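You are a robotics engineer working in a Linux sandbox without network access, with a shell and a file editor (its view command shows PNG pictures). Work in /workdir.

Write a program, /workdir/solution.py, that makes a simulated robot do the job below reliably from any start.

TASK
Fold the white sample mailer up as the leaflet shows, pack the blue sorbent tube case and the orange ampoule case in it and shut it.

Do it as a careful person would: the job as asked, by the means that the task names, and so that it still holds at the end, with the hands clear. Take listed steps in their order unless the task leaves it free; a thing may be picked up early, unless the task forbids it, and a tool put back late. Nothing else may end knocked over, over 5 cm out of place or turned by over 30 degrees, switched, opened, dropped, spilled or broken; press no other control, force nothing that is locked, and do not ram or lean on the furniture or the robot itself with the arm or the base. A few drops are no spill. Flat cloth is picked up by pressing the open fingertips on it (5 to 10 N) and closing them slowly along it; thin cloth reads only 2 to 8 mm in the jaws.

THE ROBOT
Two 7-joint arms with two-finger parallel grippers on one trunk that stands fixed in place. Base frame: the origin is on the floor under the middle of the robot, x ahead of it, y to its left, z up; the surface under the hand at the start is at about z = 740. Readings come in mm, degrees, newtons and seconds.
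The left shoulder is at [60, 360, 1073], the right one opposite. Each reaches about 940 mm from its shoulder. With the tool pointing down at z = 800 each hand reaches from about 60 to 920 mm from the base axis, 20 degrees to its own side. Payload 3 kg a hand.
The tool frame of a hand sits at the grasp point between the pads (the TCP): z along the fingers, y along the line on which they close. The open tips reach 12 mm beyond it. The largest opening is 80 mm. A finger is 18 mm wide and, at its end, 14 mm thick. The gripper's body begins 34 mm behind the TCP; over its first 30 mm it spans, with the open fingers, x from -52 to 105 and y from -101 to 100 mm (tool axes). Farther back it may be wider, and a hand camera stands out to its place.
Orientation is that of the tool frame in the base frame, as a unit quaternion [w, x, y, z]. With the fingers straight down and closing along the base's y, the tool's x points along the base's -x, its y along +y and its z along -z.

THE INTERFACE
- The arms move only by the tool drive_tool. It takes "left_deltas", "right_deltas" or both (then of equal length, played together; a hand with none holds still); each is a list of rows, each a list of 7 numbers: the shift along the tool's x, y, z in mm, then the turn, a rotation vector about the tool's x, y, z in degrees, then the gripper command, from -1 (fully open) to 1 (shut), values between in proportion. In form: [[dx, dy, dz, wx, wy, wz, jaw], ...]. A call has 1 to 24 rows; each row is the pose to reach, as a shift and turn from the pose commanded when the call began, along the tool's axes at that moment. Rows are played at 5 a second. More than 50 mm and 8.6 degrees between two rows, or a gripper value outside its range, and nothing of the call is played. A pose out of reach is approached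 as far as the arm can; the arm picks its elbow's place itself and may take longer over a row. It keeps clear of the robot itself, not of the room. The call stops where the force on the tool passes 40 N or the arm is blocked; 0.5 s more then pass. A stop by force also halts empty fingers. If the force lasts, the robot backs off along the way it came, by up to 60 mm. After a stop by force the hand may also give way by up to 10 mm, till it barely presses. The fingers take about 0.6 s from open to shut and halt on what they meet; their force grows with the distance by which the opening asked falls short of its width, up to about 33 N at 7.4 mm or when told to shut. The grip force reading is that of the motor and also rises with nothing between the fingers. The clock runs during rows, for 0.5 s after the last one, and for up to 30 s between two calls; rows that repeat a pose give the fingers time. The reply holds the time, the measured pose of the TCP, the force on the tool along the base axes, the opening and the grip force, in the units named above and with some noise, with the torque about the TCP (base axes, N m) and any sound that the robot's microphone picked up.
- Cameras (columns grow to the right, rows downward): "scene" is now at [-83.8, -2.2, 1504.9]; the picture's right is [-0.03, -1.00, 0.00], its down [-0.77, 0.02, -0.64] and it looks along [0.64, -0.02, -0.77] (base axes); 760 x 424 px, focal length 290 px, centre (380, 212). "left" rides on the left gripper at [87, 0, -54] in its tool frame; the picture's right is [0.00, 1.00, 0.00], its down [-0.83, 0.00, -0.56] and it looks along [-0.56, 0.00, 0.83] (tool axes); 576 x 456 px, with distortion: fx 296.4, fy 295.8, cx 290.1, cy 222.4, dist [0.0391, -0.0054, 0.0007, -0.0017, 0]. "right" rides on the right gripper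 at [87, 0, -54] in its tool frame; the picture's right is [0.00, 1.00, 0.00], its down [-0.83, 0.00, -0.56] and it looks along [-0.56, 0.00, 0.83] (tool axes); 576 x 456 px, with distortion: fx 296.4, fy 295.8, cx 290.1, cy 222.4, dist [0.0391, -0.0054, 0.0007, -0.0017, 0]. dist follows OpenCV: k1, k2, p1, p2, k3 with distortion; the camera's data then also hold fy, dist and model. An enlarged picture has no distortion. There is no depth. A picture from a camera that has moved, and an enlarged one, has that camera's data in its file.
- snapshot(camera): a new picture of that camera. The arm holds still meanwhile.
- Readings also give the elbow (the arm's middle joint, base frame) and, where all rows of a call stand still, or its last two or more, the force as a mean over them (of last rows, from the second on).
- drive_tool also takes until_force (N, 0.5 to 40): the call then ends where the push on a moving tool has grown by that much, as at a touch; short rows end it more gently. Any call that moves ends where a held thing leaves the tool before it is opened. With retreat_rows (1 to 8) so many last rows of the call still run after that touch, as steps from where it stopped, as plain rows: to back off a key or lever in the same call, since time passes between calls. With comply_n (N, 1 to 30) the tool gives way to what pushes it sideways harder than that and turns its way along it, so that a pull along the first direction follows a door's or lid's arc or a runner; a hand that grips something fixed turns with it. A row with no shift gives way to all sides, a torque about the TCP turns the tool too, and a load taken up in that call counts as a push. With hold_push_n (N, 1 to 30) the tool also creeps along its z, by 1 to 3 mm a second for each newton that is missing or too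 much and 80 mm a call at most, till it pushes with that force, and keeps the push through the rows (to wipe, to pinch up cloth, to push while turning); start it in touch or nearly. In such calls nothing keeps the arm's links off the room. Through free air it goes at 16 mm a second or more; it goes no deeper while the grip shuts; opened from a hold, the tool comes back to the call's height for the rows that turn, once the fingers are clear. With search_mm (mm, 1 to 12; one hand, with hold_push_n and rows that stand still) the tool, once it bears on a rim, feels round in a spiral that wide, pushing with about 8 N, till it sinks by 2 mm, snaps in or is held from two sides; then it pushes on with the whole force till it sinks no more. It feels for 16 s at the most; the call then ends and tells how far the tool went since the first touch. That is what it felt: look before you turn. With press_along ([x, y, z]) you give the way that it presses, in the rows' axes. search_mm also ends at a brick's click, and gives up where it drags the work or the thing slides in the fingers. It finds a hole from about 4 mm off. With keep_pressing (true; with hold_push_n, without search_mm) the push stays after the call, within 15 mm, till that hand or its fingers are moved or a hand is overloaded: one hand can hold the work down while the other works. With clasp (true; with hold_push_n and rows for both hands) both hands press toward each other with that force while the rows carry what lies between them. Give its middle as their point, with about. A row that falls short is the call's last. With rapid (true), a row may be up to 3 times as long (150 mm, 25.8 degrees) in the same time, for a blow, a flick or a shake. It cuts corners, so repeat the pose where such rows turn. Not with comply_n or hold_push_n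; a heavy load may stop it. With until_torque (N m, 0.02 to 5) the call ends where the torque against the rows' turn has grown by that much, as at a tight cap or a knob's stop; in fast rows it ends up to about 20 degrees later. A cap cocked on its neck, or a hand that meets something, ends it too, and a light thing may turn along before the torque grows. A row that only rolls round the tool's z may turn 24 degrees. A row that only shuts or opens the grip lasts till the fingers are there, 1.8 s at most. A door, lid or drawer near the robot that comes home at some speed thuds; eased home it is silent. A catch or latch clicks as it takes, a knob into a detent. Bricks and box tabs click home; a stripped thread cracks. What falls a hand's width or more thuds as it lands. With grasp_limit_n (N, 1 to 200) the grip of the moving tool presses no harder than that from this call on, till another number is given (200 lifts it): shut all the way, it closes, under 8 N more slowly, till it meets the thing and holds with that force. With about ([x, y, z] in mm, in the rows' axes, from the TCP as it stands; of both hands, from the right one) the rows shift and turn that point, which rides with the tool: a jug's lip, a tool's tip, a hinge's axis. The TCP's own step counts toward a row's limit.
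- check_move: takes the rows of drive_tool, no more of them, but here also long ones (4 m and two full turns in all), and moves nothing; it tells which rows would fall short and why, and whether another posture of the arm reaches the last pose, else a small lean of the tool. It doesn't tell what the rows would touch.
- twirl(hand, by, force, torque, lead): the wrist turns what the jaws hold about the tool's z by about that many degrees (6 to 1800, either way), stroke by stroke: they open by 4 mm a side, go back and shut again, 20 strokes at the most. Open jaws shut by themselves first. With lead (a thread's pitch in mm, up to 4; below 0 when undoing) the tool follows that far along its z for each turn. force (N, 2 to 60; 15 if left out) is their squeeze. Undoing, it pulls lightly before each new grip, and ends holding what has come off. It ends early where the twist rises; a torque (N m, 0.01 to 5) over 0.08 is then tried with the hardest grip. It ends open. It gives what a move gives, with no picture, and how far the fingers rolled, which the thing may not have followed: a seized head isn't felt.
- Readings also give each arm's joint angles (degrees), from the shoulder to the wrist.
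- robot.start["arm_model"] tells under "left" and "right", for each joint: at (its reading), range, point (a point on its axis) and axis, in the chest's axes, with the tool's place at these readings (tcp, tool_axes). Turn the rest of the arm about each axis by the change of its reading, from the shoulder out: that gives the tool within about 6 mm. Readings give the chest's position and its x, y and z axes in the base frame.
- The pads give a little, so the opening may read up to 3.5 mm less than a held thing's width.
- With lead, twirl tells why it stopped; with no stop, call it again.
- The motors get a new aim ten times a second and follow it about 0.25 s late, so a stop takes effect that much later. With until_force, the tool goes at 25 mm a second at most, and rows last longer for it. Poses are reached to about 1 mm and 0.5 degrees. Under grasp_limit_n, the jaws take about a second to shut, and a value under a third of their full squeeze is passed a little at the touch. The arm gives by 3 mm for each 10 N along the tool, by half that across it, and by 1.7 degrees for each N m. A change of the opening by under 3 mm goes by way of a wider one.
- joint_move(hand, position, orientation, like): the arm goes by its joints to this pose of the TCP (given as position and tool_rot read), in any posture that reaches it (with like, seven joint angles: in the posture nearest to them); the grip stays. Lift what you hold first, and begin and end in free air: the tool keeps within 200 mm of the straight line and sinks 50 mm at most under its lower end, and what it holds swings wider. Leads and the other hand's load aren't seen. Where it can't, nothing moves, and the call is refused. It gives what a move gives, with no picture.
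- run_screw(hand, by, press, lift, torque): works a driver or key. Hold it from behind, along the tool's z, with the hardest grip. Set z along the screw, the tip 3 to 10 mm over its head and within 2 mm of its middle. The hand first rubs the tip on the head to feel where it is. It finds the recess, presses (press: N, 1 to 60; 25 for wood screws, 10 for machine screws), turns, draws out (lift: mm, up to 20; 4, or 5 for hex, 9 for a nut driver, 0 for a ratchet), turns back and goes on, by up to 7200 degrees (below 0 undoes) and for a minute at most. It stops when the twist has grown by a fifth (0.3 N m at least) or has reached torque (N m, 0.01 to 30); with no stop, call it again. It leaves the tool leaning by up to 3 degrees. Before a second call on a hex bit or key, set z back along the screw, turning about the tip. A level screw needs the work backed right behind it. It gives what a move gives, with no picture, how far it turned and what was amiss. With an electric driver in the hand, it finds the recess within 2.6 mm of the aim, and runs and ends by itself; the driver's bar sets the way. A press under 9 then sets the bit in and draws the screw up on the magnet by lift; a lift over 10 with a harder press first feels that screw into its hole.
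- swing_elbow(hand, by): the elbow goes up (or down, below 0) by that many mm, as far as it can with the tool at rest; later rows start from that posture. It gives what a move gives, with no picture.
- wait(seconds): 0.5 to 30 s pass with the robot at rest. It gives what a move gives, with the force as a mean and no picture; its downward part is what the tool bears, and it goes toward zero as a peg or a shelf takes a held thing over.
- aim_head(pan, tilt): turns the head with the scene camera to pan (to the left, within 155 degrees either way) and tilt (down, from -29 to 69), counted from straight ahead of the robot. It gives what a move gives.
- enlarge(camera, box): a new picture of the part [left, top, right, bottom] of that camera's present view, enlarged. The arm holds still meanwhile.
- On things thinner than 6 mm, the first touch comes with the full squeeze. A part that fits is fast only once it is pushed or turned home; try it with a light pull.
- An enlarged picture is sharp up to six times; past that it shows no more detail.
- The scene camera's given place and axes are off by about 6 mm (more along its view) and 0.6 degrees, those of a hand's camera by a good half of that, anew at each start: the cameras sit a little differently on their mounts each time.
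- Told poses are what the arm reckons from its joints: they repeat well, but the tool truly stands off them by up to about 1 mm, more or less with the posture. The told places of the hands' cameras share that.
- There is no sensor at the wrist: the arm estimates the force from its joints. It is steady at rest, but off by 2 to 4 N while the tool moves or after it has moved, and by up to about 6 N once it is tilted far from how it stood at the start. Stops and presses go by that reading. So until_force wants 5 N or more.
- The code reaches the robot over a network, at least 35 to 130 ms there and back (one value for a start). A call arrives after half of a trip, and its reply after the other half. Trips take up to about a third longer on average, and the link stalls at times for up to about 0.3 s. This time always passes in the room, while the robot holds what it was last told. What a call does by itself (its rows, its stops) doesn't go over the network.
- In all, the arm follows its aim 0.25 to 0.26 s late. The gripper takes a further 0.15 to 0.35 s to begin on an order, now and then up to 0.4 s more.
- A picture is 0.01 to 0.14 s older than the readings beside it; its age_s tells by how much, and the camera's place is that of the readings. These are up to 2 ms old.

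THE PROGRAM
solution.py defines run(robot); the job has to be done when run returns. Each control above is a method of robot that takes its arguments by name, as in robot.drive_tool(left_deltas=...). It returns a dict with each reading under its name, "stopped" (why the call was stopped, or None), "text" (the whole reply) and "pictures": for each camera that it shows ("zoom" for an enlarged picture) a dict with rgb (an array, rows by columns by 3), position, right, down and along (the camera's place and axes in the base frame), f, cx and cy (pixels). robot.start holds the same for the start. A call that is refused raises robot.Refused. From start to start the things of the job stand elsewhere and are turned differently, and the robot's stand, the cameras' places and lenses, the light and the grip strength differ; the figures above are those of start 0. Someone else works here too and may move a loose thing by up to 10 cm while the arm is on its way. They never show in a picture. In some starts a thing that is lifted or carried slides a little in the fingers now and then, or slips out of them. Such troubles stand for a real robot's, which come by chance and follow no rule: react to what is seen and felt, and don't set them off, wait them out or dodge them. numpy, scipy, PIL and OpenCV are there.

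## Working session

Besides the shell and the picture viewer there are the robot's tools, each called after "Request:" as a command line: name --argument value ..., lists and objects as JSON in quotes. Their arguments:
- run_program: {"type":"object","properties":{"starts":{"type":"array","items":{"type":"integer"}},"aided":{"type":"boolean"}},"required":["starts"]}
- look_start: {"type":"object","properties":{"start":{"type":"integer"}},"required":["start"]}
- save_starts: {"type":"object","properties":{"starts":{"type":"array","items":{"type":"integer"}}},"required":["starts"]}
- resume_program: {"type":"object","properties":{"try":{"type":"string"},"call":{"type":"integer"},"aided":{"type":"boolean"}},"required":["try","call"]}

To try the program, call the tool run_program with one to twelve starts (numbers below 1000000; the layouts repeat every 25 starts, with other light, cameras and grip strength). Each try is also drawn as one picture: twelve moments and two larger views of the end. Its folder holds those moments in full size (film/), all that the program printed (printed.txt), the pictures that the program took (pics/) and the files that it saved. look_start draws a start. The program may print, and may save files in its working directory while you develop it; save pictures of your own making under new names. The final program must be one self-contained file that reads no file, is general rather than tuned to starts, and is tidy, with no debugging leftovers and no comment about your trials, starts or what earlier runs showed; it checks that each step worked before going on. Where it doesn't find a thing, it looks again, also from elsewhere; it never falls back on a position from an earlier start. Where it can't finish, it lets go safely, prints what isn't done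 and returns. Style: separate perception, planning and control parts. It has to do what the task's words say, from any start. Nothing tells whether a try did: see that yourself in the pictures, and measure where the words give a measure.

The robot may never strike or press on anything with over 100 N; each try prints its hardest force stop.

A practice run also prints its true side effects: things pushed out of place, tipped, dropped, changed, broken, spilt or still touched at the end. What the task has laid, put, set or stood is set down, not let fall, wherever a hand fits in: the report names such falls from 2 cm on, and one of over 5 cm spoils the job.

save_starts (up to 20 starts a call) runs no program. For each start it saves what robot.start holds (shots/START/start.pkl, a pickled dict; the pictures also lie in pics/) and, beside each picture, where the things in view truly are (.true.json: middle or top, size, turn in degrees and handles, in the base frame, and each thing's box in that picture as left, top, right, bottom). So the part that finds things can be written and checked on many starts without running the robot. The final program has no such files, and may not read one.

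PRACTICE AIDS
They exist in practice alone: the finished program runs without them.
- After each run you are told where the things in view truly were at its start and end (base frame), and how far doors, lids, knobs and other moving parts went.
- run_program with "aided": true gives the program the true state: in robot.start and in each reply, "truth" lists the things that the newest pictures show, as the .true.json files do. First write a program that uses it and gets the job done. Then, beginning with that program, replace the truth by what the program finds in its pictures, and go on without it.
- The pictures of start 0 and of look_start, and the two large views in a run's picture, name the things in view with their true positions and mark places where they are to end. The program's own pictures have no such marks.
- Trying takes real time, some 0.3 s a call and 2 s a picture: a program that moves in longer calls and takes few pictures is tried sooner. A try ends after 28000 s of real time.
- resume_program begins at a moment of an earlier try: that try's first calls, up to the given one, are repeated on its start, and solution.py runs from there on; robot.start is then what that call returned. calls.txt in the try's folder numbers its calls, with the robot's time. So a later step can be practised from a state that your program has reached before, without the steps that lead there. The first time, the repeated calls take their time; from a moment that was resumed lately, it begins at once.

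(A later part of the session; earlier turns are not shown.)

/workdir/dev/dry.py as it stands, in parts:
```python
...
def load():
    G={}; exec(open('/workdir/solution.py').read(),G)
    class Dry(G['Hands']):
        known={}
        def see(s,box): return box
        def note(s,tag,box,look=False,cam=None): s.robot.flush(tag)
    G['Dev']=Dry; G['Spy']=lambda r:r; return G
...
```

```bash
cd /workdir; cat dev/e1.py dev/arm.py dev/geo.py dev/dry.py dev/pe.py dev/p1.py dev/lay.py show.py mont.py; ls runs; cat last.sh
```

```text
def job(H):
    import pickle
    R=H.robot; out={}
    def keep(tag,r):
        out[tag]=dict(pic=list(r['pictures'].values())[0],truth=r.get('truth'))
    R.aim_head(pan=-8,tilt=48)
    H.rest('left'); H.rest('right')
    r=R.snapshot(camera='scene'); keep('scene',r)
    c=r['pictures']['scene']; T={t['name']:t for t in r['truth']}; m=T['white sample mailer']
    B=Frame(m['centre'][0],m['centre'][1],m['yaw'])
    def around(P):
        d=np.array(P)-c['position']; z=d@c['along']; x,y=c['cx']+c['f']*(d@c['right'])/z,c['cy']+c['f']*(d@c['down'])/z
        return [int(max(0,x.min())),int(max(0,y.min())),int(min(759,x.max()+1)),int(min(423,y.max()+1))]
    keep('over',R.enlarge(camera='scene',box=around([(x,y,740) for x in(280,1100) for y in(-680,420)])))
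    mid=B.world((0,50,0))
    keep('zoom',R.enlarge(camera='scene',box=around([mid+vec(cosd(a),sind(a),0)*260 for a in range(0,360,20)])))
    for k,h in enumerate((150,235,320)):
        H.travel('right',Pose(mid+vec(60*cosd(h),60*sind(h),250),attitude(h,-12),80),950)
        H.move('right',H.at['right'],H.at['right'])
        keep(f'r{k}',R.enlarge(camera='right',box=[0,0,576,456]))
    H.rest('right')
    b=T.get('blue sorbent tube case')
    if b:
        H.travel('left',Pose(vec(*b['centre'])+Z*90,attitude(wrap(b['yaw']*2,360)/2),70),950)
        keep('l',R.enlarge(camera='left',box=[0,0,576,456]))
    H.rest('left'); R.aim_head(pan=120,tilt=0)
    pickle.dump(out,open('data.pkl','wb'))
import pickle,sys
exec(open('/workdir/dev/lib.py').read())
S0=pickle.load(open('/workdir/shots/0/start.pkl','rb'))
class Arm:
    def __init__(s,h,S=S0):
        m=S['arm_model'][h]; s.h=h; s.at=A(*m['at']); s.lim=np.array(m['range']); s.pt=np.array(m['point'])+S['chest position']; s.ax=np.array([unit(a) for a in m['axis']])
        s.tcp=np.array(m['tcp'])+S['chest position']; s.R=np.array(m['tool_axes']).T
    def fk(s,q):
        R=np.eye(3); t=np.zeros(3); P=[];Ax=[]
        for p,a,d in zip(s.pt,s.ax,np.radians(q-s.at)):
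            P.append(R@p+t); Ax.append(R@a)
            r=cv2.Rodrigues(a*d)[0]; t=t+R@(p-r@p); R=R@r
        return R@s.tcp+t,R@s.R,np.array(P),np.array(Ax)
    def ik(s,p,R,q,it=60,w=0.02):
        q=np.array(q,float); mid=s.lim.mean(1); span=s.lim[:,1]-s.lim[:,0]
        for i in range(it):
            t,Rt,P,Ax=s.fk(q); e=np.r_[(p-t)/300,cv2.Rodrigues(R@Rt.T)[0].ravel()]
            Jm=np.r_[np.cross(Ax,t-P).T/300,Ax.T]
            Ji=Jm.T@np.linalg.inv(Jm@Jm.T+1e-4*np.eye(6))
            x=(q-mid)/span*2
            gq=np.sign(x)*np.maximum(np.abs(x)-0.8,0)*2; gq[2]+=np.radians(q[2])*0.5
            dq=Ji@e-(np.eye(7)-Ji@Jm)@gq*(i<it-4)
            dq*=min(1,0.3/np.abs(dq).max())
            q=np.clip(q+np.degrees(dq),s.lim[:,0]+2,s.lim[:,1]-2)
        t,Rt,P,Ax=s.fk(q)
        return q,np.linalg.norm(p-t)+3*np.degrees(np.linalg.norm(cv2.Rodrigues(R@Rt.T)[0])),P
if __name__=='__main__':
    a=Arm('right')
    for y in (-100,-200,-300):
      for x in (350,500):
        q=a.at
        for al in (120,90,60,30,0):
            c=A(x,y,741); d=A(-np.cos(np.radians(al)),0,np.sin(np.radians(al)))
            R=frame(-d,np.cross(-d,-Y)); p=c+d*45
            q,e,P=a.ik(p,R,q); 
            if al in(120,0): print(x,y,al,R[:,0],q,round(e,1),'elbow',P[3],'wrist',P[5])
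import sys,warnings; sys.path.insert(0,'/workdir/dev'); warnings.simplefilter('ignore')
from arm import *
from PIL import Image,ImageDraw
def mirror(o,su=1,sv=1): return [(u*su,v*sv) for u,v in o]
def rect(u0,u1,v0,v1): return [(u0,v0),(u1,v0),(u1,v1),(u0,v1)]
EAR=[(90,110.5),(115,109),(139.5,95),(139.5,61),(135.5,57),(90,57)]
PAN={'base':(None,(0,0),(1,0),rect(-93.2,93.2,-54,54)),
 'F':('base',(0,-54),(0,-1),rect(-90,90,-112.5,-54)),'B':('base',(0,54),(0,1),rect(-90,90,54,113)),
 'L':('B',(0,113),(0,1),rect(-82.3,82.3,113,217.7)),'T':('L',(0,217.7),(0,1),[(-77.5,217.7),(77.5,217.7),(77.5,250),(71,263),(56,269.5),(-56,269.5),(-71,263),(-77.5,250)])}
for s,n in((-1,'l'),(1,'r')):
    PAN[n+'fe']=('F',(90*s,0),(s,0),mirror(EAR,s,-1)); PAN[n+'be']=('B',(90*s,0),(s,0),mirror(EAR,s))
    PAN[n+'o']=('base',(93.2*s,0),(s,0),mirror(rect(93.2,152.3,-55.5,55.5),s)); PAN[n+'t']=(n+'o',(152.3*s,0),(s,0),mirror(rect(152.3,159.2,-51.7,51.7),s))
    PAN[n+'i']=(n+'t',(159.2*s,0),(s,0),mirror([(159.2,-51.7),(216,-48.5),(219,-39),(219,39),(216,48.5),(159.2,51.7)],s))
    PAN[n+'w']=('L',(82.3*s,0),(s,0),mirror([(82.3,115),(100,122),(118,137),(132,159),(132,193),(82.3,210)],s))
def panels(ang):
    T={}
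    for n,(par,h,d,o) in PAN.items():
        R,t=T[par] if par else (np.eye(3),np.zeros(3))
        r=rot(np.cross(A(*d,0),Z),ang.get(n,0)); h=A(*h,1.4); T[n]=(R@r,t+R@(h-r@h))
    return T
def grid_in(o,d=5):
    o=np.array(o,np.float32); u,v=np.meshgrid(np.arange(o[:,0].min(),o[:,0].max(),d),np.arange(o[:,1].min(),o[:,1].max(),d))
    P=[p for p in np.c_[u.ravel(),v.ravel()] if cv2.pointPolygonTest(o,(float(p[0]),float(p[1])),False)>0]
    for a,b in zip(o,np.roll(o,-1,0)): P+=list(np.linspace(a,b,int(np.linalg.norm(b-a)/3)+2))
    P=np.array(P); return np.c_[P,np.full(len(P),1.4)]
PP={n:grid_in(v[3]) for n,v in PAN.items()}
def hand_boxes(g):
    B={'body':(-20,20,-102,102,46,112),'top':(-32,32,-45,45,85,125),'block':(-52,-20,-17,17,56,95),'cam':(76,112,-14,14,61,94),'stalk':(20,85,-7,7,80,112),'l7':(-44,44,-44,44,115,170),'knob':(-22,22,-100,100,112,160)}
    for s,n in((1,'+'),(-1,'-')):
        for k,(w,x,h0,h1) in enumerate(((14,8.9,0,14),(19,9.5,14,26),(26,10.5,26,46))):
            y=sorted((s*g/2,s*(g/2+w))); B[f'f{n}{k}']=(-x,x,*y,h0,h1)
    return {n:(A(b[0]+b[1],b[2]+b[3],24-b[4]-b[5])/2,A(b[1]-b[0],b[3]-b[2],b[5]-b[4])/2) for n,b in B.items()}
def sdf(P,p,R,g,fingers=True):
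    Q=(P-p)@R; best=(1e9,None,0)
    for n,(c,e) in hand_boxes(g).items():
        if n[0]=='f' and (not fingers or (fingers=='upper' and n[2]!='2')): continue
        if n=='l7': q=np.c_[np.hypot(Q[:,0],Q[:,1])-44,np.abs(Q[:,2]-c[2])-e[2]]
        else: q=np.abs(Q-c)-e
        d=np.linalg.norm(np.maximum(q,0),axis=1)+np.minimum(q.max(1),0); i=d.argmin()
        if d[i]<best[0]: best=(d[i],n,i)
    return best
_hp={}
def hand_pts(g):
    g=round(g/4)*4
    if g not in _hp:
        P=[];N=[]
        for n,(c,e) in hand_boxes(g).items():
            if n=='l7': q=np.array([(44*cosd(a),44*sind(a),z) for a in range(0,360,15) for z in(-e[2],0,e[2])])
            else:
                q=np.stack(np.meshgrid(*[np.linspace(-x,x,max(2,int(x/5)+1)) for x in e]),-1).reshape(-1,3); q=q[(np.abs(np.abs(q)-e)<1e-6).sum(1)>=2]
            P.append(c+q); N+=[n]*len(q)
        _hp[g]=np.vstack(P),N
    return _hp[g]
def arm_spheres(a,q):
    t,R,P,Ax=a.fk(q); z=R[:,2]; j7=t-z*207; S=[]
    for k in np.linspace(-10,40,3): S.append((*(j7-z*k),46))
    for k in np.linspace(0,1,4): S.append((*(j7+(P[5]-j7)*k),50))
    sg=1 if a.h=='left' else -1
    for k in (-20,30,80): S.append((*(P[5]+BULGE*sg*Ax[5]*k),50))
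    for k in np.linspace(.25,1,6): S.append((*(P[5]+(P[3]-P[5])*k+BULGE*sg*Ax[5]*60*max(0,1-k*1.6)),58))
    return np.array(S)
BULGE=-1
def check(poses,B,ang=None,qs=None,fingers='upper'):
    """poses: {hand:(p,R,gap)} world. returns dict of clearances"""
    out={}
    W={h:(hand_pts(g)[0]@R.T+p,hand_pts(g)[1]) for h,(p,R,g) in poses.items()}
    for h,(p,R,g) in poses.items():
        P,N=W[h]; m=np.array([n[0]!='f' for n in N]); i=np.where(m,P[:,2],1e9).argmin(); out[h[0]+':table']=(P[i,2]-740,N[i])
        if ang is not None:
            best=(1e9,)
            for n,(Rr,t) in panels(ang).items():
                d,k,_=sdf((PP[n]@Rr.T+t)@B.R.T+B.o,p,R,g,fingers)
                if d-1.4<best[0]: best=(d-1.4,k+'-'+n)
            out[h[0]+':card']=best
    if len(poses)==2:
        d1,n1,i1=sdf(W['left'][0],*poses['right']); d2,n2,i2=sdf(W['right'][0],*poses['left'])
        out['hands']=min((d1,W['left'][1][i1]+'/'+n1),(d2,n2+'/'+W['right'][1][i2]))
    if qs:
        S={h:arm_spheres(ARM[h],q) for h,q in qs.items()}
        for h in S: out[h[0]+':armtable']=((S[h][:,2]-S[h][:,3]).min()-740,'')
        if len(S)==2:
            a,b=S['left'],S['right']; d=(np.linalg.norm(a[:,None,:3]-b[None,:,:3],axis=2)-a[:,3:]-b[:,3]).min()
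            for h,o in(('left','right'),('right','left')):
                d=min(d,(np.linalg.norm(S[h][:,None,:3]-W[o][0][None,::3],axis=2)-S[h][:,3:]).min())
            out['arms']=(d,'')
    return out
ARM={h:Arm(h) for h in('left','right')}
def solve(h,p,R,q=None):
    a=ARM[h]; best=None
    seeds=[q] if q is not None else [a.at+A(0,0,0,0,0,0,d) for d in(0,80,-90,-170)]
    for s in seeds:
        qq,e,P=a.ik(p,R,s,it=25 if q is not None else 50)
        m=min((qq-a.lim[:,0])[[0,1,2,4,5,6]].min(),(a.lim[:,1]-qq).min(),qq[3]-24)
        sc=m-e*10-abs(qq[2])*.1
        if best is None or sc>best[0]: best=(sc,qq,e,m)
    return best[1:]
def report(tag,poses,B,ang=None,qs=None):
    qs=qs if qs is not None else {}; s=''
    for h,(p,R,g) in poses.items():
        qs[h],e,m=solve(h,p,R,qs.get(h)); s+=f" {h[0]}q{np.round(qs[h]).astype(int)}"+(f' ERR{e:.0f}' if e>1 else '')
    o=check(poses,B,ang,{h:qs[h] for h in poses})
    print(tag,s,'|',' '.join(f'{k}={v[0]:.0f}({v[1]})' for k,v in o.items() if v[0]<(30 if k in('hands','arms') else 12)))
    return qs
def draw(scenes,B,s=0.9):
    ims=[]
    for poses,ang in scenes:
        row=[]
        for ax in((0,1),(0,2),(1,2)):
            im=Image.new('RGB',(int(560*s),int(400*s)),'white'); D=ImageDraw.Draw(im)
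            f=lambda P:[(280*s+x*s,(380-y if ax[1]==2 else 240-y)*s) for x,y in P[:,list(ax)]]
            for n,(R,t) in panels(ang).items():
                o=np.c_[np.array(PAN[n][3]),np.full(len(PAN[n][3]),1.4)]@R.T+t; D.polygon(f(o),outline='black')
            for h,(p,R,g) in poses.items():
                for n,(c,e) in hand_boxes(g).items():
                    V=np.array([(i,j,k) for i in(-1,1) for j in(-1,1) for k in(-1,1)])*e+c
                    Q=np.array(f((V@R.T+p-B.o)@B.R),np.float32); D.polygon([tuple(x) for x in cv2.convexHull(Q)[:,0]],outline='red' if h=='left' else 'blue')
            row.append(np.array(im))
        ims.append(np.hstack(row))
    Image.fromarray(np.vstack(ims)).save('/workdir/v.png')
import sys; sys.path.insert(0,'/workdir/dev')
import geo, numpy as np
from scipy.spatial.transform import Rotation as Rot
class Fake:
    class Refused(Exception): pass
    def __init__(s,start=None,verbose=True):
        S=start or geo.S0; s.q={h:np.array(S[h+'_joint angles'],float) for h in('left','right')}
        s.P={h:(np.array(S[h+'_position'],float),geo.q2R(S[h+'_tool_rot']),80.) for h in s.q}
        s.B=None; s.t=0; s.calls=0; s.row=0; s.start=s.reply(); s.worst={}; s.ang=None; s.skip=(); s.obst=[]
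    def reply(s):
        r={'t':s.t,'stopped':None,'text':''}
        for h,(p,R,g) in s.P.items():
            r.update({h+'_position':list(p),h+'_tool_rot':geo.R2q(R),h+'_finger_gap':max(g,9. if s.B is not None and abs(s.B.local(p)[0])>80 else 2.),h+'_force':[0,0,0],h+'_joint angles':list(s.q[h])})
        return r
    def rec(s,k,v,info=''):
        if k not in s.worst or v<s.worst[k][0]: s.worst[k]=(v,f'{info} #{s.calls}.{s.row}')
    def wait(s,seconds): s.t+=seconds; return s.reply()
    def drive_tool(s,**kw):
        D={h:kw[h+'_deltas'] for h in s.q if h+'_deltas' in kw}; P0=dict(s.P); n=len(next(iter(D.values()))); assert n<=24
        s.calls+=1
        for i in range(n):
            s.row=i
            for h,d in D.items():
                d=np.array(d[i]); p0,R0,_=P0[h]; p=p0+R0@d[:3]; R=R0@Rot.from_rotvec(d[3:6],degrees=True).as_matrix()
                assert np.linalg.norm(p-s.P[h][0])<=50.01 and np.degrees(Rot.from_matrix(s.P[h][1].T@R).magnitude())<=8.61,'row too long'
                s.P[h]=(p,R,40*(1-d[6])); a=geo.ARM[h]
                q,e,_=a.ik(p,R,s.q[h],it=9)
                if e>1: q,e,_=a.ik(p,R,q,it=30)
                s.q[h]=q; m=np.minimum(q-a.lim[:,0],a.lim[:,1]-q); m[3]=min(m[3],q[3]-24)
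                s.rec(h[0]+':joint',m.min() if e<1 else -e,f'q{m.argmin()+1} {np.round(q).astype(int)}')
            s.check(D)
        s.t+=n*.2+.7; return s.reply()
    def check(s,D):
        near=np.linalg.norm(s.P['left'][0]-s.P['right'][0])<330
        o=geo.check(s.P if near else {h:s.P[h] for h in D},s.B,None,s.q if near else None)
        if not near:
            S={h:geo.arm_spheres(geo.ARM[h],q) for h,q in s.q.items()}; a,b=S['left'],S['right']
            o['arms']=((np.linalg.norm(a[:,None,:3]-b[None,:,:3],axis=2)-a[:,3:]-b[:,3]).min(),'')
        for k,v in o.items(): s.rec(k,v[0],v[1])
        if s.ang is not None:
            for h in D:
                if s.P[h][0][2]>1005: continue
                S=geo.arm_spheres(geo.ARM[h],s.q[h])
                for n,(Rr,t) in geo.panels(s.ang).items():
                    if n in('T','L','lw','rw'): s.rec(h[0]+':armcard',(np.linalg.norm(((geo.PP[n][::4]@Rr.T+t)@s.B.R.T+s.B.o)[:,None]-S[None,:,:3],axis=2)-S[:,3]).min(),n)
                    if n in s.skip: continue
                    d,k,_=geo.sdf((geo.PP[n]@Rr.T+t)@s.B.R.T+s.B.o,*s.P[h],'upper'); s.rec(h[0]+':card',d-1.4,k+'-'+n)
    def flush(s,tag):
        lim={'joint':12,'table':5,'armtable':15,'card':4,'hands':15,'arms':-20,'armcard':15}
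        t=' '.join(f'{k}={v[0]:.0f}({v[1]})' for k,v in s.worst.items() if v[0]<lim[k.split(':')[-1]])
        if t: print(f'{tag} #{s.calls} t={s.t:.0f}',t)
        s.worst={}
def load():
    G={}; exec(open('/workdir/solution.py').read(),G)
    class Dry(G['Hands']):
        known={}
        def see(s,box): return box
        def note(s,tag,box,look=False,cam=None): s.robot.flush(tag)
    G['Dev']=Dry; G['Spy']=lambda r:r; return G
if __name__=='__main__':
    G=load(); r=Fake(); G['job'](G['Dev'](r)); r.flush('end'); print(r.t)
import sys,pickle,glob,time,json
exec(''.join(open(f'/workdir/src/{n}.py').read() for n in('a_base','b_model','b_see')))
from PIL import Image
np.set_printoptions(precision=2,suppress=True,linewidth=200)
def truth_frame(truth):
    T={t['name'].replace('white sample mailer ',''):t for t in truth}; m=T['white sample mailer']
    yaws=[m['yaw']]
    for k,a in(('front wall',180),('back wall',0),('right outer wall',90),('left outer wall',-90),('lid',0)):
        if k in T: yaws+=[wrap(np.degrees(np.arctan2(T[k]['axis'][1],T[k]['axis'][0]))+a,m['yaw'])]
    P=[(0,0,*m['centre'][:2])]
    for k,p in(('front wall',(0,-54)),('back wall',(0,54)),('right outer wall',(93.2,0)),('left outer wall',(-93.2,0)),('right wall top',(152.3,0)),('left wall top',(-152.3,0)),('right inner wall',(159.2,0)),('left inner wall',(-159.2,0)),('lid',(0,113)),('tuck flap',(0,217.7))):
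        if k in T and T[k]['pivot'][2]<743: P.append((*p,*T[k]['pivot'][:2]))
    P=np.array(P); f=lambda x:np.r_[(Frame(*x).world(np.c_[P[:,:2],P[:,0]*0])[:,:2]-P[:,2:]).ravel(),x[2]-np.mean(yaws)]
    return Frame(*least_squares(f,[*m['centre'][:2],m['yaw']]).x)
def err(B,T): return np.r_[T.local(B.o)[:2],wrap(B.yaw-T.yaw)]
def overlay(v,shape,B,span=2):
    im=v.rgb.astype('u1').copy(); p,n=v.outline(shape,B)
    for x,y in v.pixels(B.world(p)): cv2.circle(im,(int(round(x)),int(round(y))),1,(255,0,0),-1)
    for x,y in v.edges(shape,B,span)[2]: cv2.circle(im,(int(round(x)),int(round(y))),1,(0,255,0),-1)
    return im
from pe import *
RES=[]
for f in sorted(glob.glob('/workdir/runs/*/data.pkl')):
    d=pickle.load(open(f,'rb')); T=truth_frame(d['scene']['truth']+d['r1']['truth']+d['r0']['truth']); flat=Shape(); t=time.time()
    ov=View(d['over']['pic'],np.zeros(6)); B=search_mailer(ov,flat,Frame(620,-200,0),260,180); t1=time.time()-t
    sc=View(d['zoom']['pic'],np.zeros(6)); B1=fit_mailer(sc,flat,search_mailer(sc,flat,B,16,6))
    hv=[View(d[f'r{k}']['pic'],np.zeros(6)) for k in range(3)]
    B2,so,ho=fit_cameras(sc,hv,B1); sc.offset=so
    for v in hv: v.offset=ho
    print(f.split('/')[-2],err(B,T),err(B1,T),err(B2,T),so,ho,np.array([v.agreement(flat,B2) for v in(sc,*hv)]),round(t1,1),round(time.time()-t,1))
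    for v in hv:
        p,n,m=v.edges(flat,B2,3); q=B2.local(v.ground(m,742.8)); RES.append(q)
pickle.dump(np.vstack(RES),open('/workdir/dev/res.pkl','wb'))
Image.fromarray(np.hstack([overlay(sc,flat,B2),overlay(hv[0],flat,B2)[:424]])).save('/workdir/v.png')
import json,glob,numpy as np,pickle
L={}
for s in range(25):
    T={}
    for c in ('left','right','scene'):
        d=json.load(open(f'/workdir/shots/{s}/pics/000_{c}.true.json'))
        for v in d.values():
            if isinstance(v,list):
                for t in v: T[t['name']]=t
    L[s]=T
if __name__=='__main__':
    names=set(n for T in L.values() for n in T if not n.startswith('white sample mailer '))
    print(names)
    for s,T in L.items():
        f=lambda n:(f"({T[n]['centre'][0]:.0f},{T[n]['centre'][1]:.0f},{T[n]['yaw']:.0f})" if n in T else '-')
        print(s,'box',f('white sample mailer'),'tray',f('grey post tray'),'blue',f('blue sorbent tube case'),'or',f('orange ampoule case'))
import sys,glob
d=sorted(glob.glob('/workdir/runs/*'))[-1] if len(sys.argv)<4 else glob.glob(f'/workdir/runs/{sys.argv[3]}*')[0]
L=open(d+'/printed.txt').read().split('\n')+['']; out=[]
for a,b in zip(L,L[1:]):
    if a.startswith('['): out.append(a.split(' l:')[0].split(' r:')[0][:26]+' '+(b.split('?')[0].strip() if b.startswith('    ') else ''))
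    elif a and not a.startswith('     '): out.append(a[:170])
print('\n'.join(out[int(sys.argv[1]):int(sys.argv[2])]))
import sys,glob
from PIL import Image, ImageDraw
# usage: mont.py cols width files...
cols=int(sys.argv[1]); w=int(sys.argv[2]); fs=sys.argv[3:]
ims=[Image.open(f).convert('RGB') for f in fs]
ims=[i.resize((w,int(i.height*w/i.width)),Image.LANCZOS) for i in ims]
h=max(i.height for i in ims)
M=Image.new('RGB',(cols*w,h*((len(ims)+cols-1)//cols)))
for k,(i,f) in enumerate(zip(ims,fs)):
    ImageDraw.Draw(i).text((3,3),f.split('/')[-1][:-4],fill=(255,255,0))
    M.paste(i,((k%cols)*w,(k//cols)*h))
M.save('/workdir/v.png')
003_start0
004_start0
005_start0
006_start0
007_start0
008_start0
009_start0
010_start0
011_start0
012_start0
013_start0
014_start22
015_start0
016_start22
017_start22
018_start22
019_start22
020_start22
021_start10
022_start10
023_start10
024_start0
025_start0
026_start0
027_start0
028_start0
029_start0
030_start0
031_start0
032_start0
033_start0
034_start0
035_start0
036_start0
037_start0
038_start0
039_start0
040_start0
041_start0
042_start0
043_start11
043_start17
044_start18
044_start26
044_start27
044_start31
044_start38
044_start40
#!/bin/bash
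# montage of last run's pictures: last.sh cols width [skip]
d=$(ls -d /workdir/runs/* | tail -1); python3 /workdir/mont.py ${1:-3} ${2:-500} $(ls $d/pics/*.png | grep -v /000_ | tail -n +${3:-1}); date
```

View /workdir/start0/pics/000_scene.png

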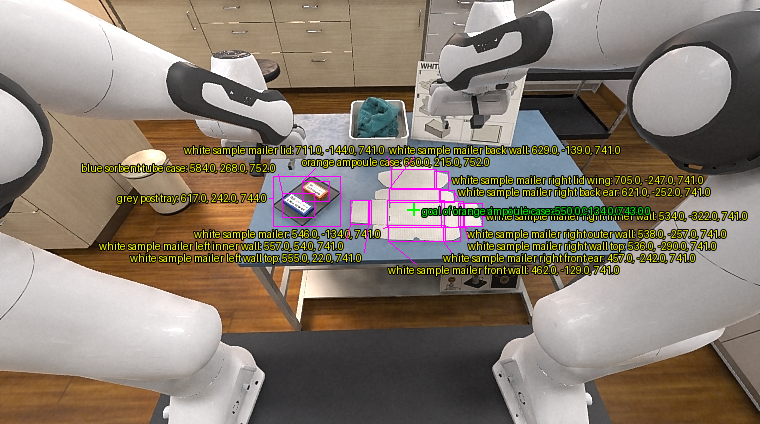

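```bash
cd /workdir; python3 dev/lay.py; cat dev/top.py dev/tops.py; cat shots/0/pics/000_scene.true.json | python3 -c "
import json,sys
d=json.load(sys.stdin)
for k,v in d.items():
    if isinstance(v,list):
        for t in v:
            if not t['name'].startswith('white sample mailer '): print(t)
    else: print(k,v)
"
```

```text
{'grey post tray', 'orange ampoule case', 'blue sorbent tube case', 'white sample mailer'}
0 box (546,-134,-93) tray (617,242,52) blue (584,268,52) or (650,215,52)
1 box (599,-113,-38) tray - blue (733,247,61) or (807,207,61)
2 box (743,-148,135) tray (814,172,-109) blue (854,158,-109) or (774,186,-109)
3 box (459,-218,-77) tray (659,171,58) blue (623,193,58) or (695,149,58)
4 box (624,-329,-76) tray (736,143,-60) blue (772,163,-60) or (699,122,-60)
5 box (583,-155,-101) tray (647,203,-141) blue (673,170,-141) or (621,236,-141)
6 box (611,-169,-94) tray (614,146,-2) blue (616,188,-2) or (613,104,-2)
7 box (647,-219,-127) tray (812,106,-101) blue (854,98,-101) or (771,114,-101)
8 box (468,-181,-79) tray (626,123,-132) blue (657,95,-132) or (595,152,-132)
9 box (589,-195,-106) tray (602,108,-73) blue (642,120,-73) or (561,96,-73)
10 box (654,-156,167) tray - blue (716,184,71) or (796,157,71)
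11 box (608,-311,-167) tray (575,-12,-43) blue (604,18,-43) or (546,-43,-43)
12 box (565,-275,-46) tray (532,117,150) blue (511,80,150) or (552,153,150)
13 box (537,-208,-105) tray (794,176,-98) blue (835,170,-98) or (752,182,-98)
14 box (552,-309,-110) tray - blue (606,127,73) or (687,103,73)
15 box (525,-219,-87) tray (673,113,-98) blue (715,107,-98) or (631,119,-98)
16 box (607,-187,161) tray (646,86,-83) blue (688,91,-83) or (604,81,-83)
17 box (765,-27,90) tray (615,252,-8) blue (621,294,-8) or (609,211,-8)
18 box (619,-254,-34) tray (720,191,-34) blue (744,225,-34) or (696,156,-34)
19 box (693,-111,126) tray (632,190,166) blue (621,149,166) or (642,230,166)
20 box (624,-288,-122) tray (676,112,48) blue (645,140,48) or (707,84,48)
21 box (697,-268,148) tray (769,86,-114) blue (807,69,-114) or (730,103,-114)
22 box (621,-141,-175) tray (664,109,173) blue (659,68,173) or (669,151,173)
23 box (501,-98,-86) tray (512,236,-80) blue (554,243,-80) or (471,229,-80)
24 box (602,-186,-57) tray (663,170,152) blue (643,133,152) or (683,207,152)
import sys,pickle,numpy as np,cv2
from PIL import Image
def top(c,step=4,z=740):
    xs=np.arange(1200,250,-step); ys=np.arange(550,-800,-step)
    P=np.stack([*np.meshgrid(xs,ys,indexing='ij'),np.full((len(xs),len(ys)),z)],-1)-c['position']
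    d=P@c['along']; u=c['cx']+c['f']*(P@c['right'])/d; v=c['cy']+c['f']*(P@c['down'])/d
    return cv2.remap(c['rgb'],u.astype('f4'),v.astype('f4'),cv2.INTER_LINEAR)
if __name__=='__main__':
    ims=[]
    for s in range(25):
        c=pickle.load(open(f'shots/{s}/start.pkl','rb'))['pictures']['scene']; t=top(c).copy()
        for sh,col in((360,(255,0,0)),(-360,(0,160,0))): cv2.circle(t,((550-sh)//4,(1200-60)//4),780//4,col,1)
        cv2.drawMarker(t,((550+200)//4,(1200-600)//4),(255,0,255),cv2.MARKER_CROSS,8)
        cv2.putText(t,str(s),(3,15),0,.5,(255,255,0),1); ims.append(t)
    Image.fromarray(np.vstack([np.hstack(ims[i:i+5]) for i in range(0,25,5)])).save('v.png')
import sys; sys.path.insert(0,'/workdir')
from vis import *
ims=[]
for s in range(25):
    c=load(f'/workdir/shots/{s}/pics/000_scene')
    im=rect(c,(0,0),-90,(-600,900),(250,1250),0.21,740)
    for y in (-400,0,400): cv2.line(im,(int((600-y)*.21),0),(int((600-y)*.21),300),(255,0,0),1)
    for x in (500,1000): cv2.line(im,(0,int((1250-x)*.21)),(400,int((1250-x)*.21)),(255,0,0),1)
    cv2.putText(im,str(s),(2,14),0,0.5,(255,255,0),2); ims.append(im)
Image.fromarray(np.vstack([np.hstack(ims[i*5:i*5+5]) for i in range(5)])).save('/workdir/v.png')
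time_s 0.0
{'name': 'white sample mailer', 'centre': [546.0, -134.0, 741.0], 'size': [186.0, 108.0, 3.0], 'yaw': -93.0, 'tilt': 0, 'foot_top_z': [740.0, 743.0], 'box': [387, 200, 444, 227]}
{'name': 'blue sorbent tube case', 'centre': [584.0, 268.0, 752.0], 'size': [112.0, 46.0, 16.0], 'yaw': 52.0, 'tilt': 0, 'foot_top_z': [744.0, 760.0], 'box': [282, 193, 314, 217]}
{'name': 'orange ampoule case', 'centre': [650.0, 215.0, 752.0], 'size': [90.0, 44.0, 16.0], 'yaw': 52.0, 'tilt': 0, 'foot_top_z': [744.0, 760.0], 'box': [302, 181, 329, 201]}
{'name': 'grey post tray', 'centre': [617.0, 242.0, 744.0], 'size': [150.0, 190.0, 9.0], 'yaw': 52.0, 'tilt': 0, 'foot_top_z': [740.0, 749.0], 'box': [273, 176, 340, 226]}
```

```bash
cd /workdir; python3 - <<'E'
import pickle,numpy as np
for s in (0,1,2,3,11):
    S=pickle.load(open(f'shots/{s}/start.pkl','rb'))
    print(s,S['chest position'],S['chest axes'],S['left_position'],S['right_position'],S['left_joint angles'],S['right_joint angles'])
S=pickle.load(open(f'shots/0/start.pkl','rb'))
print(S.keys()); print(S['arm_model']); print(S['text'])
E
```

```text
0 [0.0, -0.0, 1072.9] [[1.0, 0.0004, 0.0], [-0.0004, 1.0, 0.0], [0.0, 0.0, 1.0]] [515.3, 269.9, 989.3] [602.0, -243.0, 1049.3] [6.3, -7.8, 4.9, 140.7, 0.9, 47.1, 10.5] [7.3, 2.4, 4.9, 118.9, -0.2, 58.9, 12.4]
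1 [-0.1, -0.1, 1072.9] [[1.0, 0.0004, 0.0], [-0.0004, 1.0, 0.0], [0.0, 0.0, 1.0]] [506.5, 242.2, 976.2] [647.4, -179.4, 1007.3] [9.2, -6.9, 5.7, 141.9, 0.9, 45.0, 14.1] [12.1, 14.8, 5.3, 108.7, -1.6, 56.5, 18.1]
2 [-0.0, 0.0, 1073.1] [[1.0, 0.0, 0.0], [0.0, 1.0, 0.0], [0.0, 0.0, 1.0]] [579.4, 200.4, 1067.1] [506.0, -207.8, 1026.8] [12.3, -0.5, 4.8, 119.7, 0.0, 60.8, 17.0] [13.2, -10.0, 5.5, 136.9, 1.2, 53.1, 17.9]
3 [0.1, 0.2, 1073.0] [[1.0, 0.0004, 0.0], [-0.0004, 1.0, 0.0], [0.0, 0.0, 1.0]] [574.5, 209.5, 1045.2] [510.8, -345.1, 1028.5] [10.9, -0.4, 5.4, 123.0, 0.1, 57.4, 16.3] [1.7, -13.5, 0.2, 140.4, 0.0, 53.2, 1.8]
11 [-0.0, -0.2, 1073.1] [[1.0, 0.0004, 0.0], [-0.0004, 1.0, 0.0], [0.0, 0.0, 1.0]] [677.9, 127.0, 1021.1] [404.1, -328.5, 994.4] [17.7, 22.0, 3.4, 96.0, -1.4, 62.1, 21.6] [1.1, -30.5, 4.3, 160.8, 2.9, 49.6, 3.0]
dict_keys(['stopped', 'text', 't', 'left_position', 'left_tool_rot', 'left_force', 'left_ft_torque', 'left_finger_gap', 'left_grip_force', 'left_joint angles', 'left_elbow', 'right_position', 'right_tool_rot', 'right_force', 'right_ft_torque', 'right_finger_gap', 'right_grip_force', 'right_joint angles', 'right_elbow', 'chest position', 'chest axes', 'head pan, tilt', 'pictures', 'arm_model'])
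{'left': {'at': [6.26, -7.84, 4.95, 140.71, 0.92, 47.11, 10.55], 'range': [[-164.0, 164.0], [-99.0, 99.0], [-164.0, 164.0], [6.0, 174.0], [-164.0, 164.0], [-33.0, 179.0], [-209.0, 119.0]], 'point': [[60.0, 360.0, 0.0], [60.0, 360.0, 0.0], [17.2, 364.7, 313.0], [97.3, 348.8, 324.3], [428.8, 285.8, 123.3], [428.8, 285.8, 123.3], [515.3, 269.7, 16.3]], 'axis': [[0.0, 0.0, -1.0], [0.109, 0.994, 0.0], [0.1356, -0.0149, -0.9907], [0.1935, 0.981, 0.0118], [-0.7202, 0.1339, 0.6807], [0.1828, 0.9831, 0.0], [0.0002, -0.0001, 1.0]], 'slides': [False, False, False, False, False, False, False], 'tcp': [515.3, 269.7, -83.7], 'tool_axes': [[-1.0, -0.0002, 0.0002], [-0.0002, 1.0, 0.0001], [-0.0002, 0.0001, -1.0]]}, 'right': {'at': [7.32, 2.41, 4.9, 118.86, -0.24, 58.87, 12.36], 'range': [[-164.0, 164.0], [-99.0, 99.0], [-164.0, 164.0], [6.0, 174.0], [-164.0, 164.0], [-33.0, 179.0], [-209.0, 119.0]], 'point': [[60.0, -360.0, 0.0], [60.0, -360.0, 0.0], [73.2, -358.3, 315.7], [153.8, -340.9, 312.3], [516.3, -261.9, 183.5], [516.3, -261.9, 183.5], [602.0, -243.2, 76.3]], 'axis': [[0.0, 0.0, 1.0], [-0.1274, 0.9919, 0.0], [0.0417, 0.0054, 0.9991], [-0.2115, 0.9774, 0.0036], [0.8351, 0.1826, -0.519], [-0.2136, 0.9769, 0.0], [-0.0024, -0.0005, -1.0]], 'slides': [False, False, False, False, False, False, False], 'tcp': [601.8, -243.2, -23.7], 'tool_axes': [[-1.0, 0.0005, 0.0024], [0.0005, 1.0, -0.0005], [-0.0024, -0.0005, -1.0]]}}
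t: 0.0
left_position: [515.3, 269.9, 989.3]
left_tool_rot: [0.0, 0.0, 1.0, 0.0]
left_force: [0.0, 0.0, 0.0]
left_ft_torque: [0.0, 0.0, 0.0]
left_finger_gap: 80.0
left_grip_force: 0.2
left_joint angles: [6.3, -7.8, 4.9, 140.7, 0.9, 47.1, 10.5]
left_elbow: [97.0, 349.1, 1396.8]
right_position: [602.0, -243.0, 1049.3]
right_tool_rot: [-0.001, 0.0, 1.0, 0.0]
right_force: [0.0, 0.0, 0.0]
right_ft_torque: [0.0, 0.0, 0.0]
right_finger_gap: 80.0
right_grip_force: 0.1
right_joint angles: [7.3, 2.4, 4.9, 118.9, -0.2, 58.9, 12.4]
right_elbow: [153.9, -341.1, 1385.0]
chest position: [0.0, -0.0, 1072.9]
chest axes: [[1.0, 0.0004, 0.0], [-0.0004, 1.0, 0.0], [0.0, 0.0, 1.0]]
head pan, tilt: [-1.5, 50.5]
```

```bash
cd /workdir; python3 dev/top.py; cp v.png tops.png; python3 - <<'E'
from PIL import Image
import glob
print(Image.open('v.png').size)
print(glob.glob('runs/042_start0/*'))
E
cat runs/042_start0/printed.txt | tail -30; ls src_mech0; cat src_mech0/../dev/lib.py | head -40
```

```text
(1690, 1190)
['runs/042_start0/film', 'runs/042_start0/calls.txt', 'runs/042_start0/solution.py', 'runs/042_start0/printed.txt', 'runs/042_start0/pics', 'runs/042_start0/log.pkl', 'runs/042_start0/film.png']
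[3] behind t=560 l:e[-0.4  0.3  4.9] F[-3.7  0.9 12.6] g64.3 r:e[-0.2  0.9  1.8] F[ 1.6  2.  -4.8] g80.0
      box [ 1.  -0.8] 0.0 z0 tilt0 F=88 B=89 L=-69 T=68 lfe=90 lbe=90 rbe=90 lo=90 lt=87 li=92 lw=99 rw=99 ?rfe,ro,rt,ri
[6] 52 t=563 l:e[-0.5  0.3  4.8] F[-2.4  1.6 12.4] g64.3 r:e[0.4 0.8 1.9] F[ 1.9  3.  -3.9] g80.0
      box [ 1.  -0.8] 0.0 z0 tilt0 F=88 B=89 L=-38 T=68 lfe=90 lbe=90 lo=90 lt=87 li=92 rt=88 lw=99 rw=99 ?rfe,rbe,ro,ri
[8] 96 t=566 l:e[-0.5  0.4  4.6] F[-4.3  1.2  9.7] g64.2 r:e[0.1 1.7 2.1] F[-0.6  0.4  1.2] g80.0
      box [ 1.5 -0.8] 0.0 z0 tilt0 F=88 B=89 L=4 T=68 lfe=90 lbe=90 lo=90 lt=87 li=92 rt=88 lw=99 rw=99 ?rfe,rbe,ro,ri
[10] 148 t=569 l:e[-0.6  0.5  4.4] F[-5.2  0.3 11.2] g64.2 r:e[-0.7  1.1  2.9] F[0.  0.7 2.3] g80.0
      box [ 1.6 -0.9] -0.5 z0 tilt0 F=88 L=55 T=68 lfe=90 lbe=90 lo=90 lt=87 li=92 rt=88 ri=91 lw=99 rw=99 ?B,rfe,rbe,ro
[12] tucked t=572 l:e[-0.5  0.4  4.2] F[-3.8  1.4  9.9] g64.1 r:e[-0.5  0.   2.2] F[ 0.5 -3.2  3. ] g50.4
      box [ 2.3 -1. ] -0.5 z0 tilt0 F=88 B=90 L=54 T=116 lfe=90 lbe=90 lo=90 lt=87 li=92 rt=88 lw=99 rw=99 ?rfe,rbe,ro,ri
[14] 164 t=574 l:e[-0.4  0.4  4.2] F[-3.7  1.7  9.1] g64.1 r:e[-0.5  1.1  5.5] F[ 0.5 -4.5  8. ] g50.7
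      box [ 2.3 -1. ] -0.5 z0 tilt0 F=88 B=90 L=65 T=113 lfe=90 lbe=90 lo=90 lt=87 li=92 rt=88 lw=99 rw=99 ?rfe,rbe,ro,ri
[17] 176 t=578 l:e[0.1 0.1 2.7] F[-0.4 -0.5  8.9] g64.3 r:e[-0.8  0.6  3. ] F[-0.9  3.2  1.7] g80.0
      box [ 10.  -20.9] -11.6 z0 tilt0 F=87 L=80 T=97 lfe=90 lbe=90 lo=90 lt=87 li=92 rt=88 ri=91 lw=99 rw=99 ?B,rfe,rbe,ro
[19] 182 t=579 l:e[0.1 0.1 2.7] F[-1.3 -0.3  9. ] g64.2 r:e[-1.   0.9  3. ] F[0.2 0.7 3.7] g79.9
      box [ 10.  -20.9] -11.6 z0 tilt0 F=87 L=89 T=90 lfe=90 rfe=89 lbe=90 lo=90 lt=87 li=92 rt=88 lw=99 rw=99 ?B,rbe,ro,ri
[22] shut t=597 l:e[0.1 0.2 2.7] F[-2.4  1.1  8.6] g64.1 r:e[-0.6  0.7  2. ] F[2.1 0.1 0.4] g80.0
      box [ 10.  -20.9] -11.6 z0 tilt0 F=87 L=89 T=90 lfe=90 lbe=90 lo=90 lt=87 li=92 rt=88 ri=91 lw=99 rw=99 ?B,rfe,rbe,ro
[27] end t=619 
      box [ 10.4 -21.1] -11.6 z0 tilt0 rfe=89 rbe=90 ro=90 rt=88 ri=91 rw=99 ?F,B,L,T,lfe,lbe,lo,lt,li,lw
a_base.py
c_hands.py
d_moves.py
x_dev.py
import numpy as np, cv2
from scipy.spatial.transform import Rotation as Rot
np.set_printoptions(precision=1,suppress=True,linewidth=200)
def A(*a): return np.array(a,float)
def unit(v): v=np.asarray(v,float); return v/np.linalg.norm(v)
def q2R(q): return Rot.from_quat([q[1],q[2],q[3],q[0]]).as_matrix()
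def R2q(R):
    q=Rot.from_matrix(R).as_quat(); return [float(q[3]),float(q[0]),float(q[1]),float(q[2])]
def rot(axis,deg): return Rot.from_rotvec(unit(axis)*np.radians(deg)).as_matrix()
X,Y,Z=np.eye(3)
DOWN=np.diag([-1.,1,-1])
def frame(z,y):
    z=unit(z); y=np.asarray(y,float); y=unit(y-z*(y@z)); return np.c_[np.cross(y,z),y,z]
class Bot:
    def __init__(s,robot):
        s.r=robot; s.last=robot.start; s.n=0
        s.p={h:np.array(s.last[h+'_position'],float) for h in('left','right')}
        s.R={h:q2R(s.last[h+'_tool_rot']) for h in('left','right')}
        s.jaw={h:1-s.last[h+'_finger_gap']/40 for h in('left','right')}
        s.jaw={h:float(np.clip(j if j<0.9 else 1,-1,1)) for h,j in s.jaw.items()}
    def pos(s,h): return np.array(s.last[h+'_position'],float)
    def force(s,h): return np.array(s.last[h+'_force'],float)
    def sync(s,h):
        s.p[h]=s.pos(h); s.R[h]=q2R(s.last[h+'_tool_rot'])
    def play(s,paths,**kw):
        n=max(len(v) for v in paths.values())
        paths={h:list(v)+[v[-1]]*(n-len(v)) for h,v in paths.items()}
        for i in range(0,n,24):
            args={}
            for h,v in paths.items():
                args[h+'_deltas']=[[*map(float,s.R[h].T@(p-s.p[h])),*map(float,Rot.from_matrix(s.R[h].T@R).as_rotvec(degrees=True)),float(j)] for p,R,j in v[i:i+24]]
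            s.last=s.r.drive_tool(**args,**kw); s.n+=1
            for h,v in paths.items():
                p,R,j=v[i:i+24][-1]; s.p[h]=np.array(p); s.R[h]=R; s.jaw[h]=j
                if s.last['stopped'] or 'hold_push_n' in kw or 'comply_n' in kw: s.sync(h)
            for l in s.last['text'].split('\n'):
                if not l.startswith(('t:','left_','right_','chest','head','left joints allow','right joints allow','stops so')): print('   >',s.n,l[:260])
            for h in paths:
                e=np.linalg.norm(s.pos(h)-s.p[h])
                if e>12: print('   OFF',s.n,h,round(e,1),s.last[h+'_joint angles']); raise SystemExit
```

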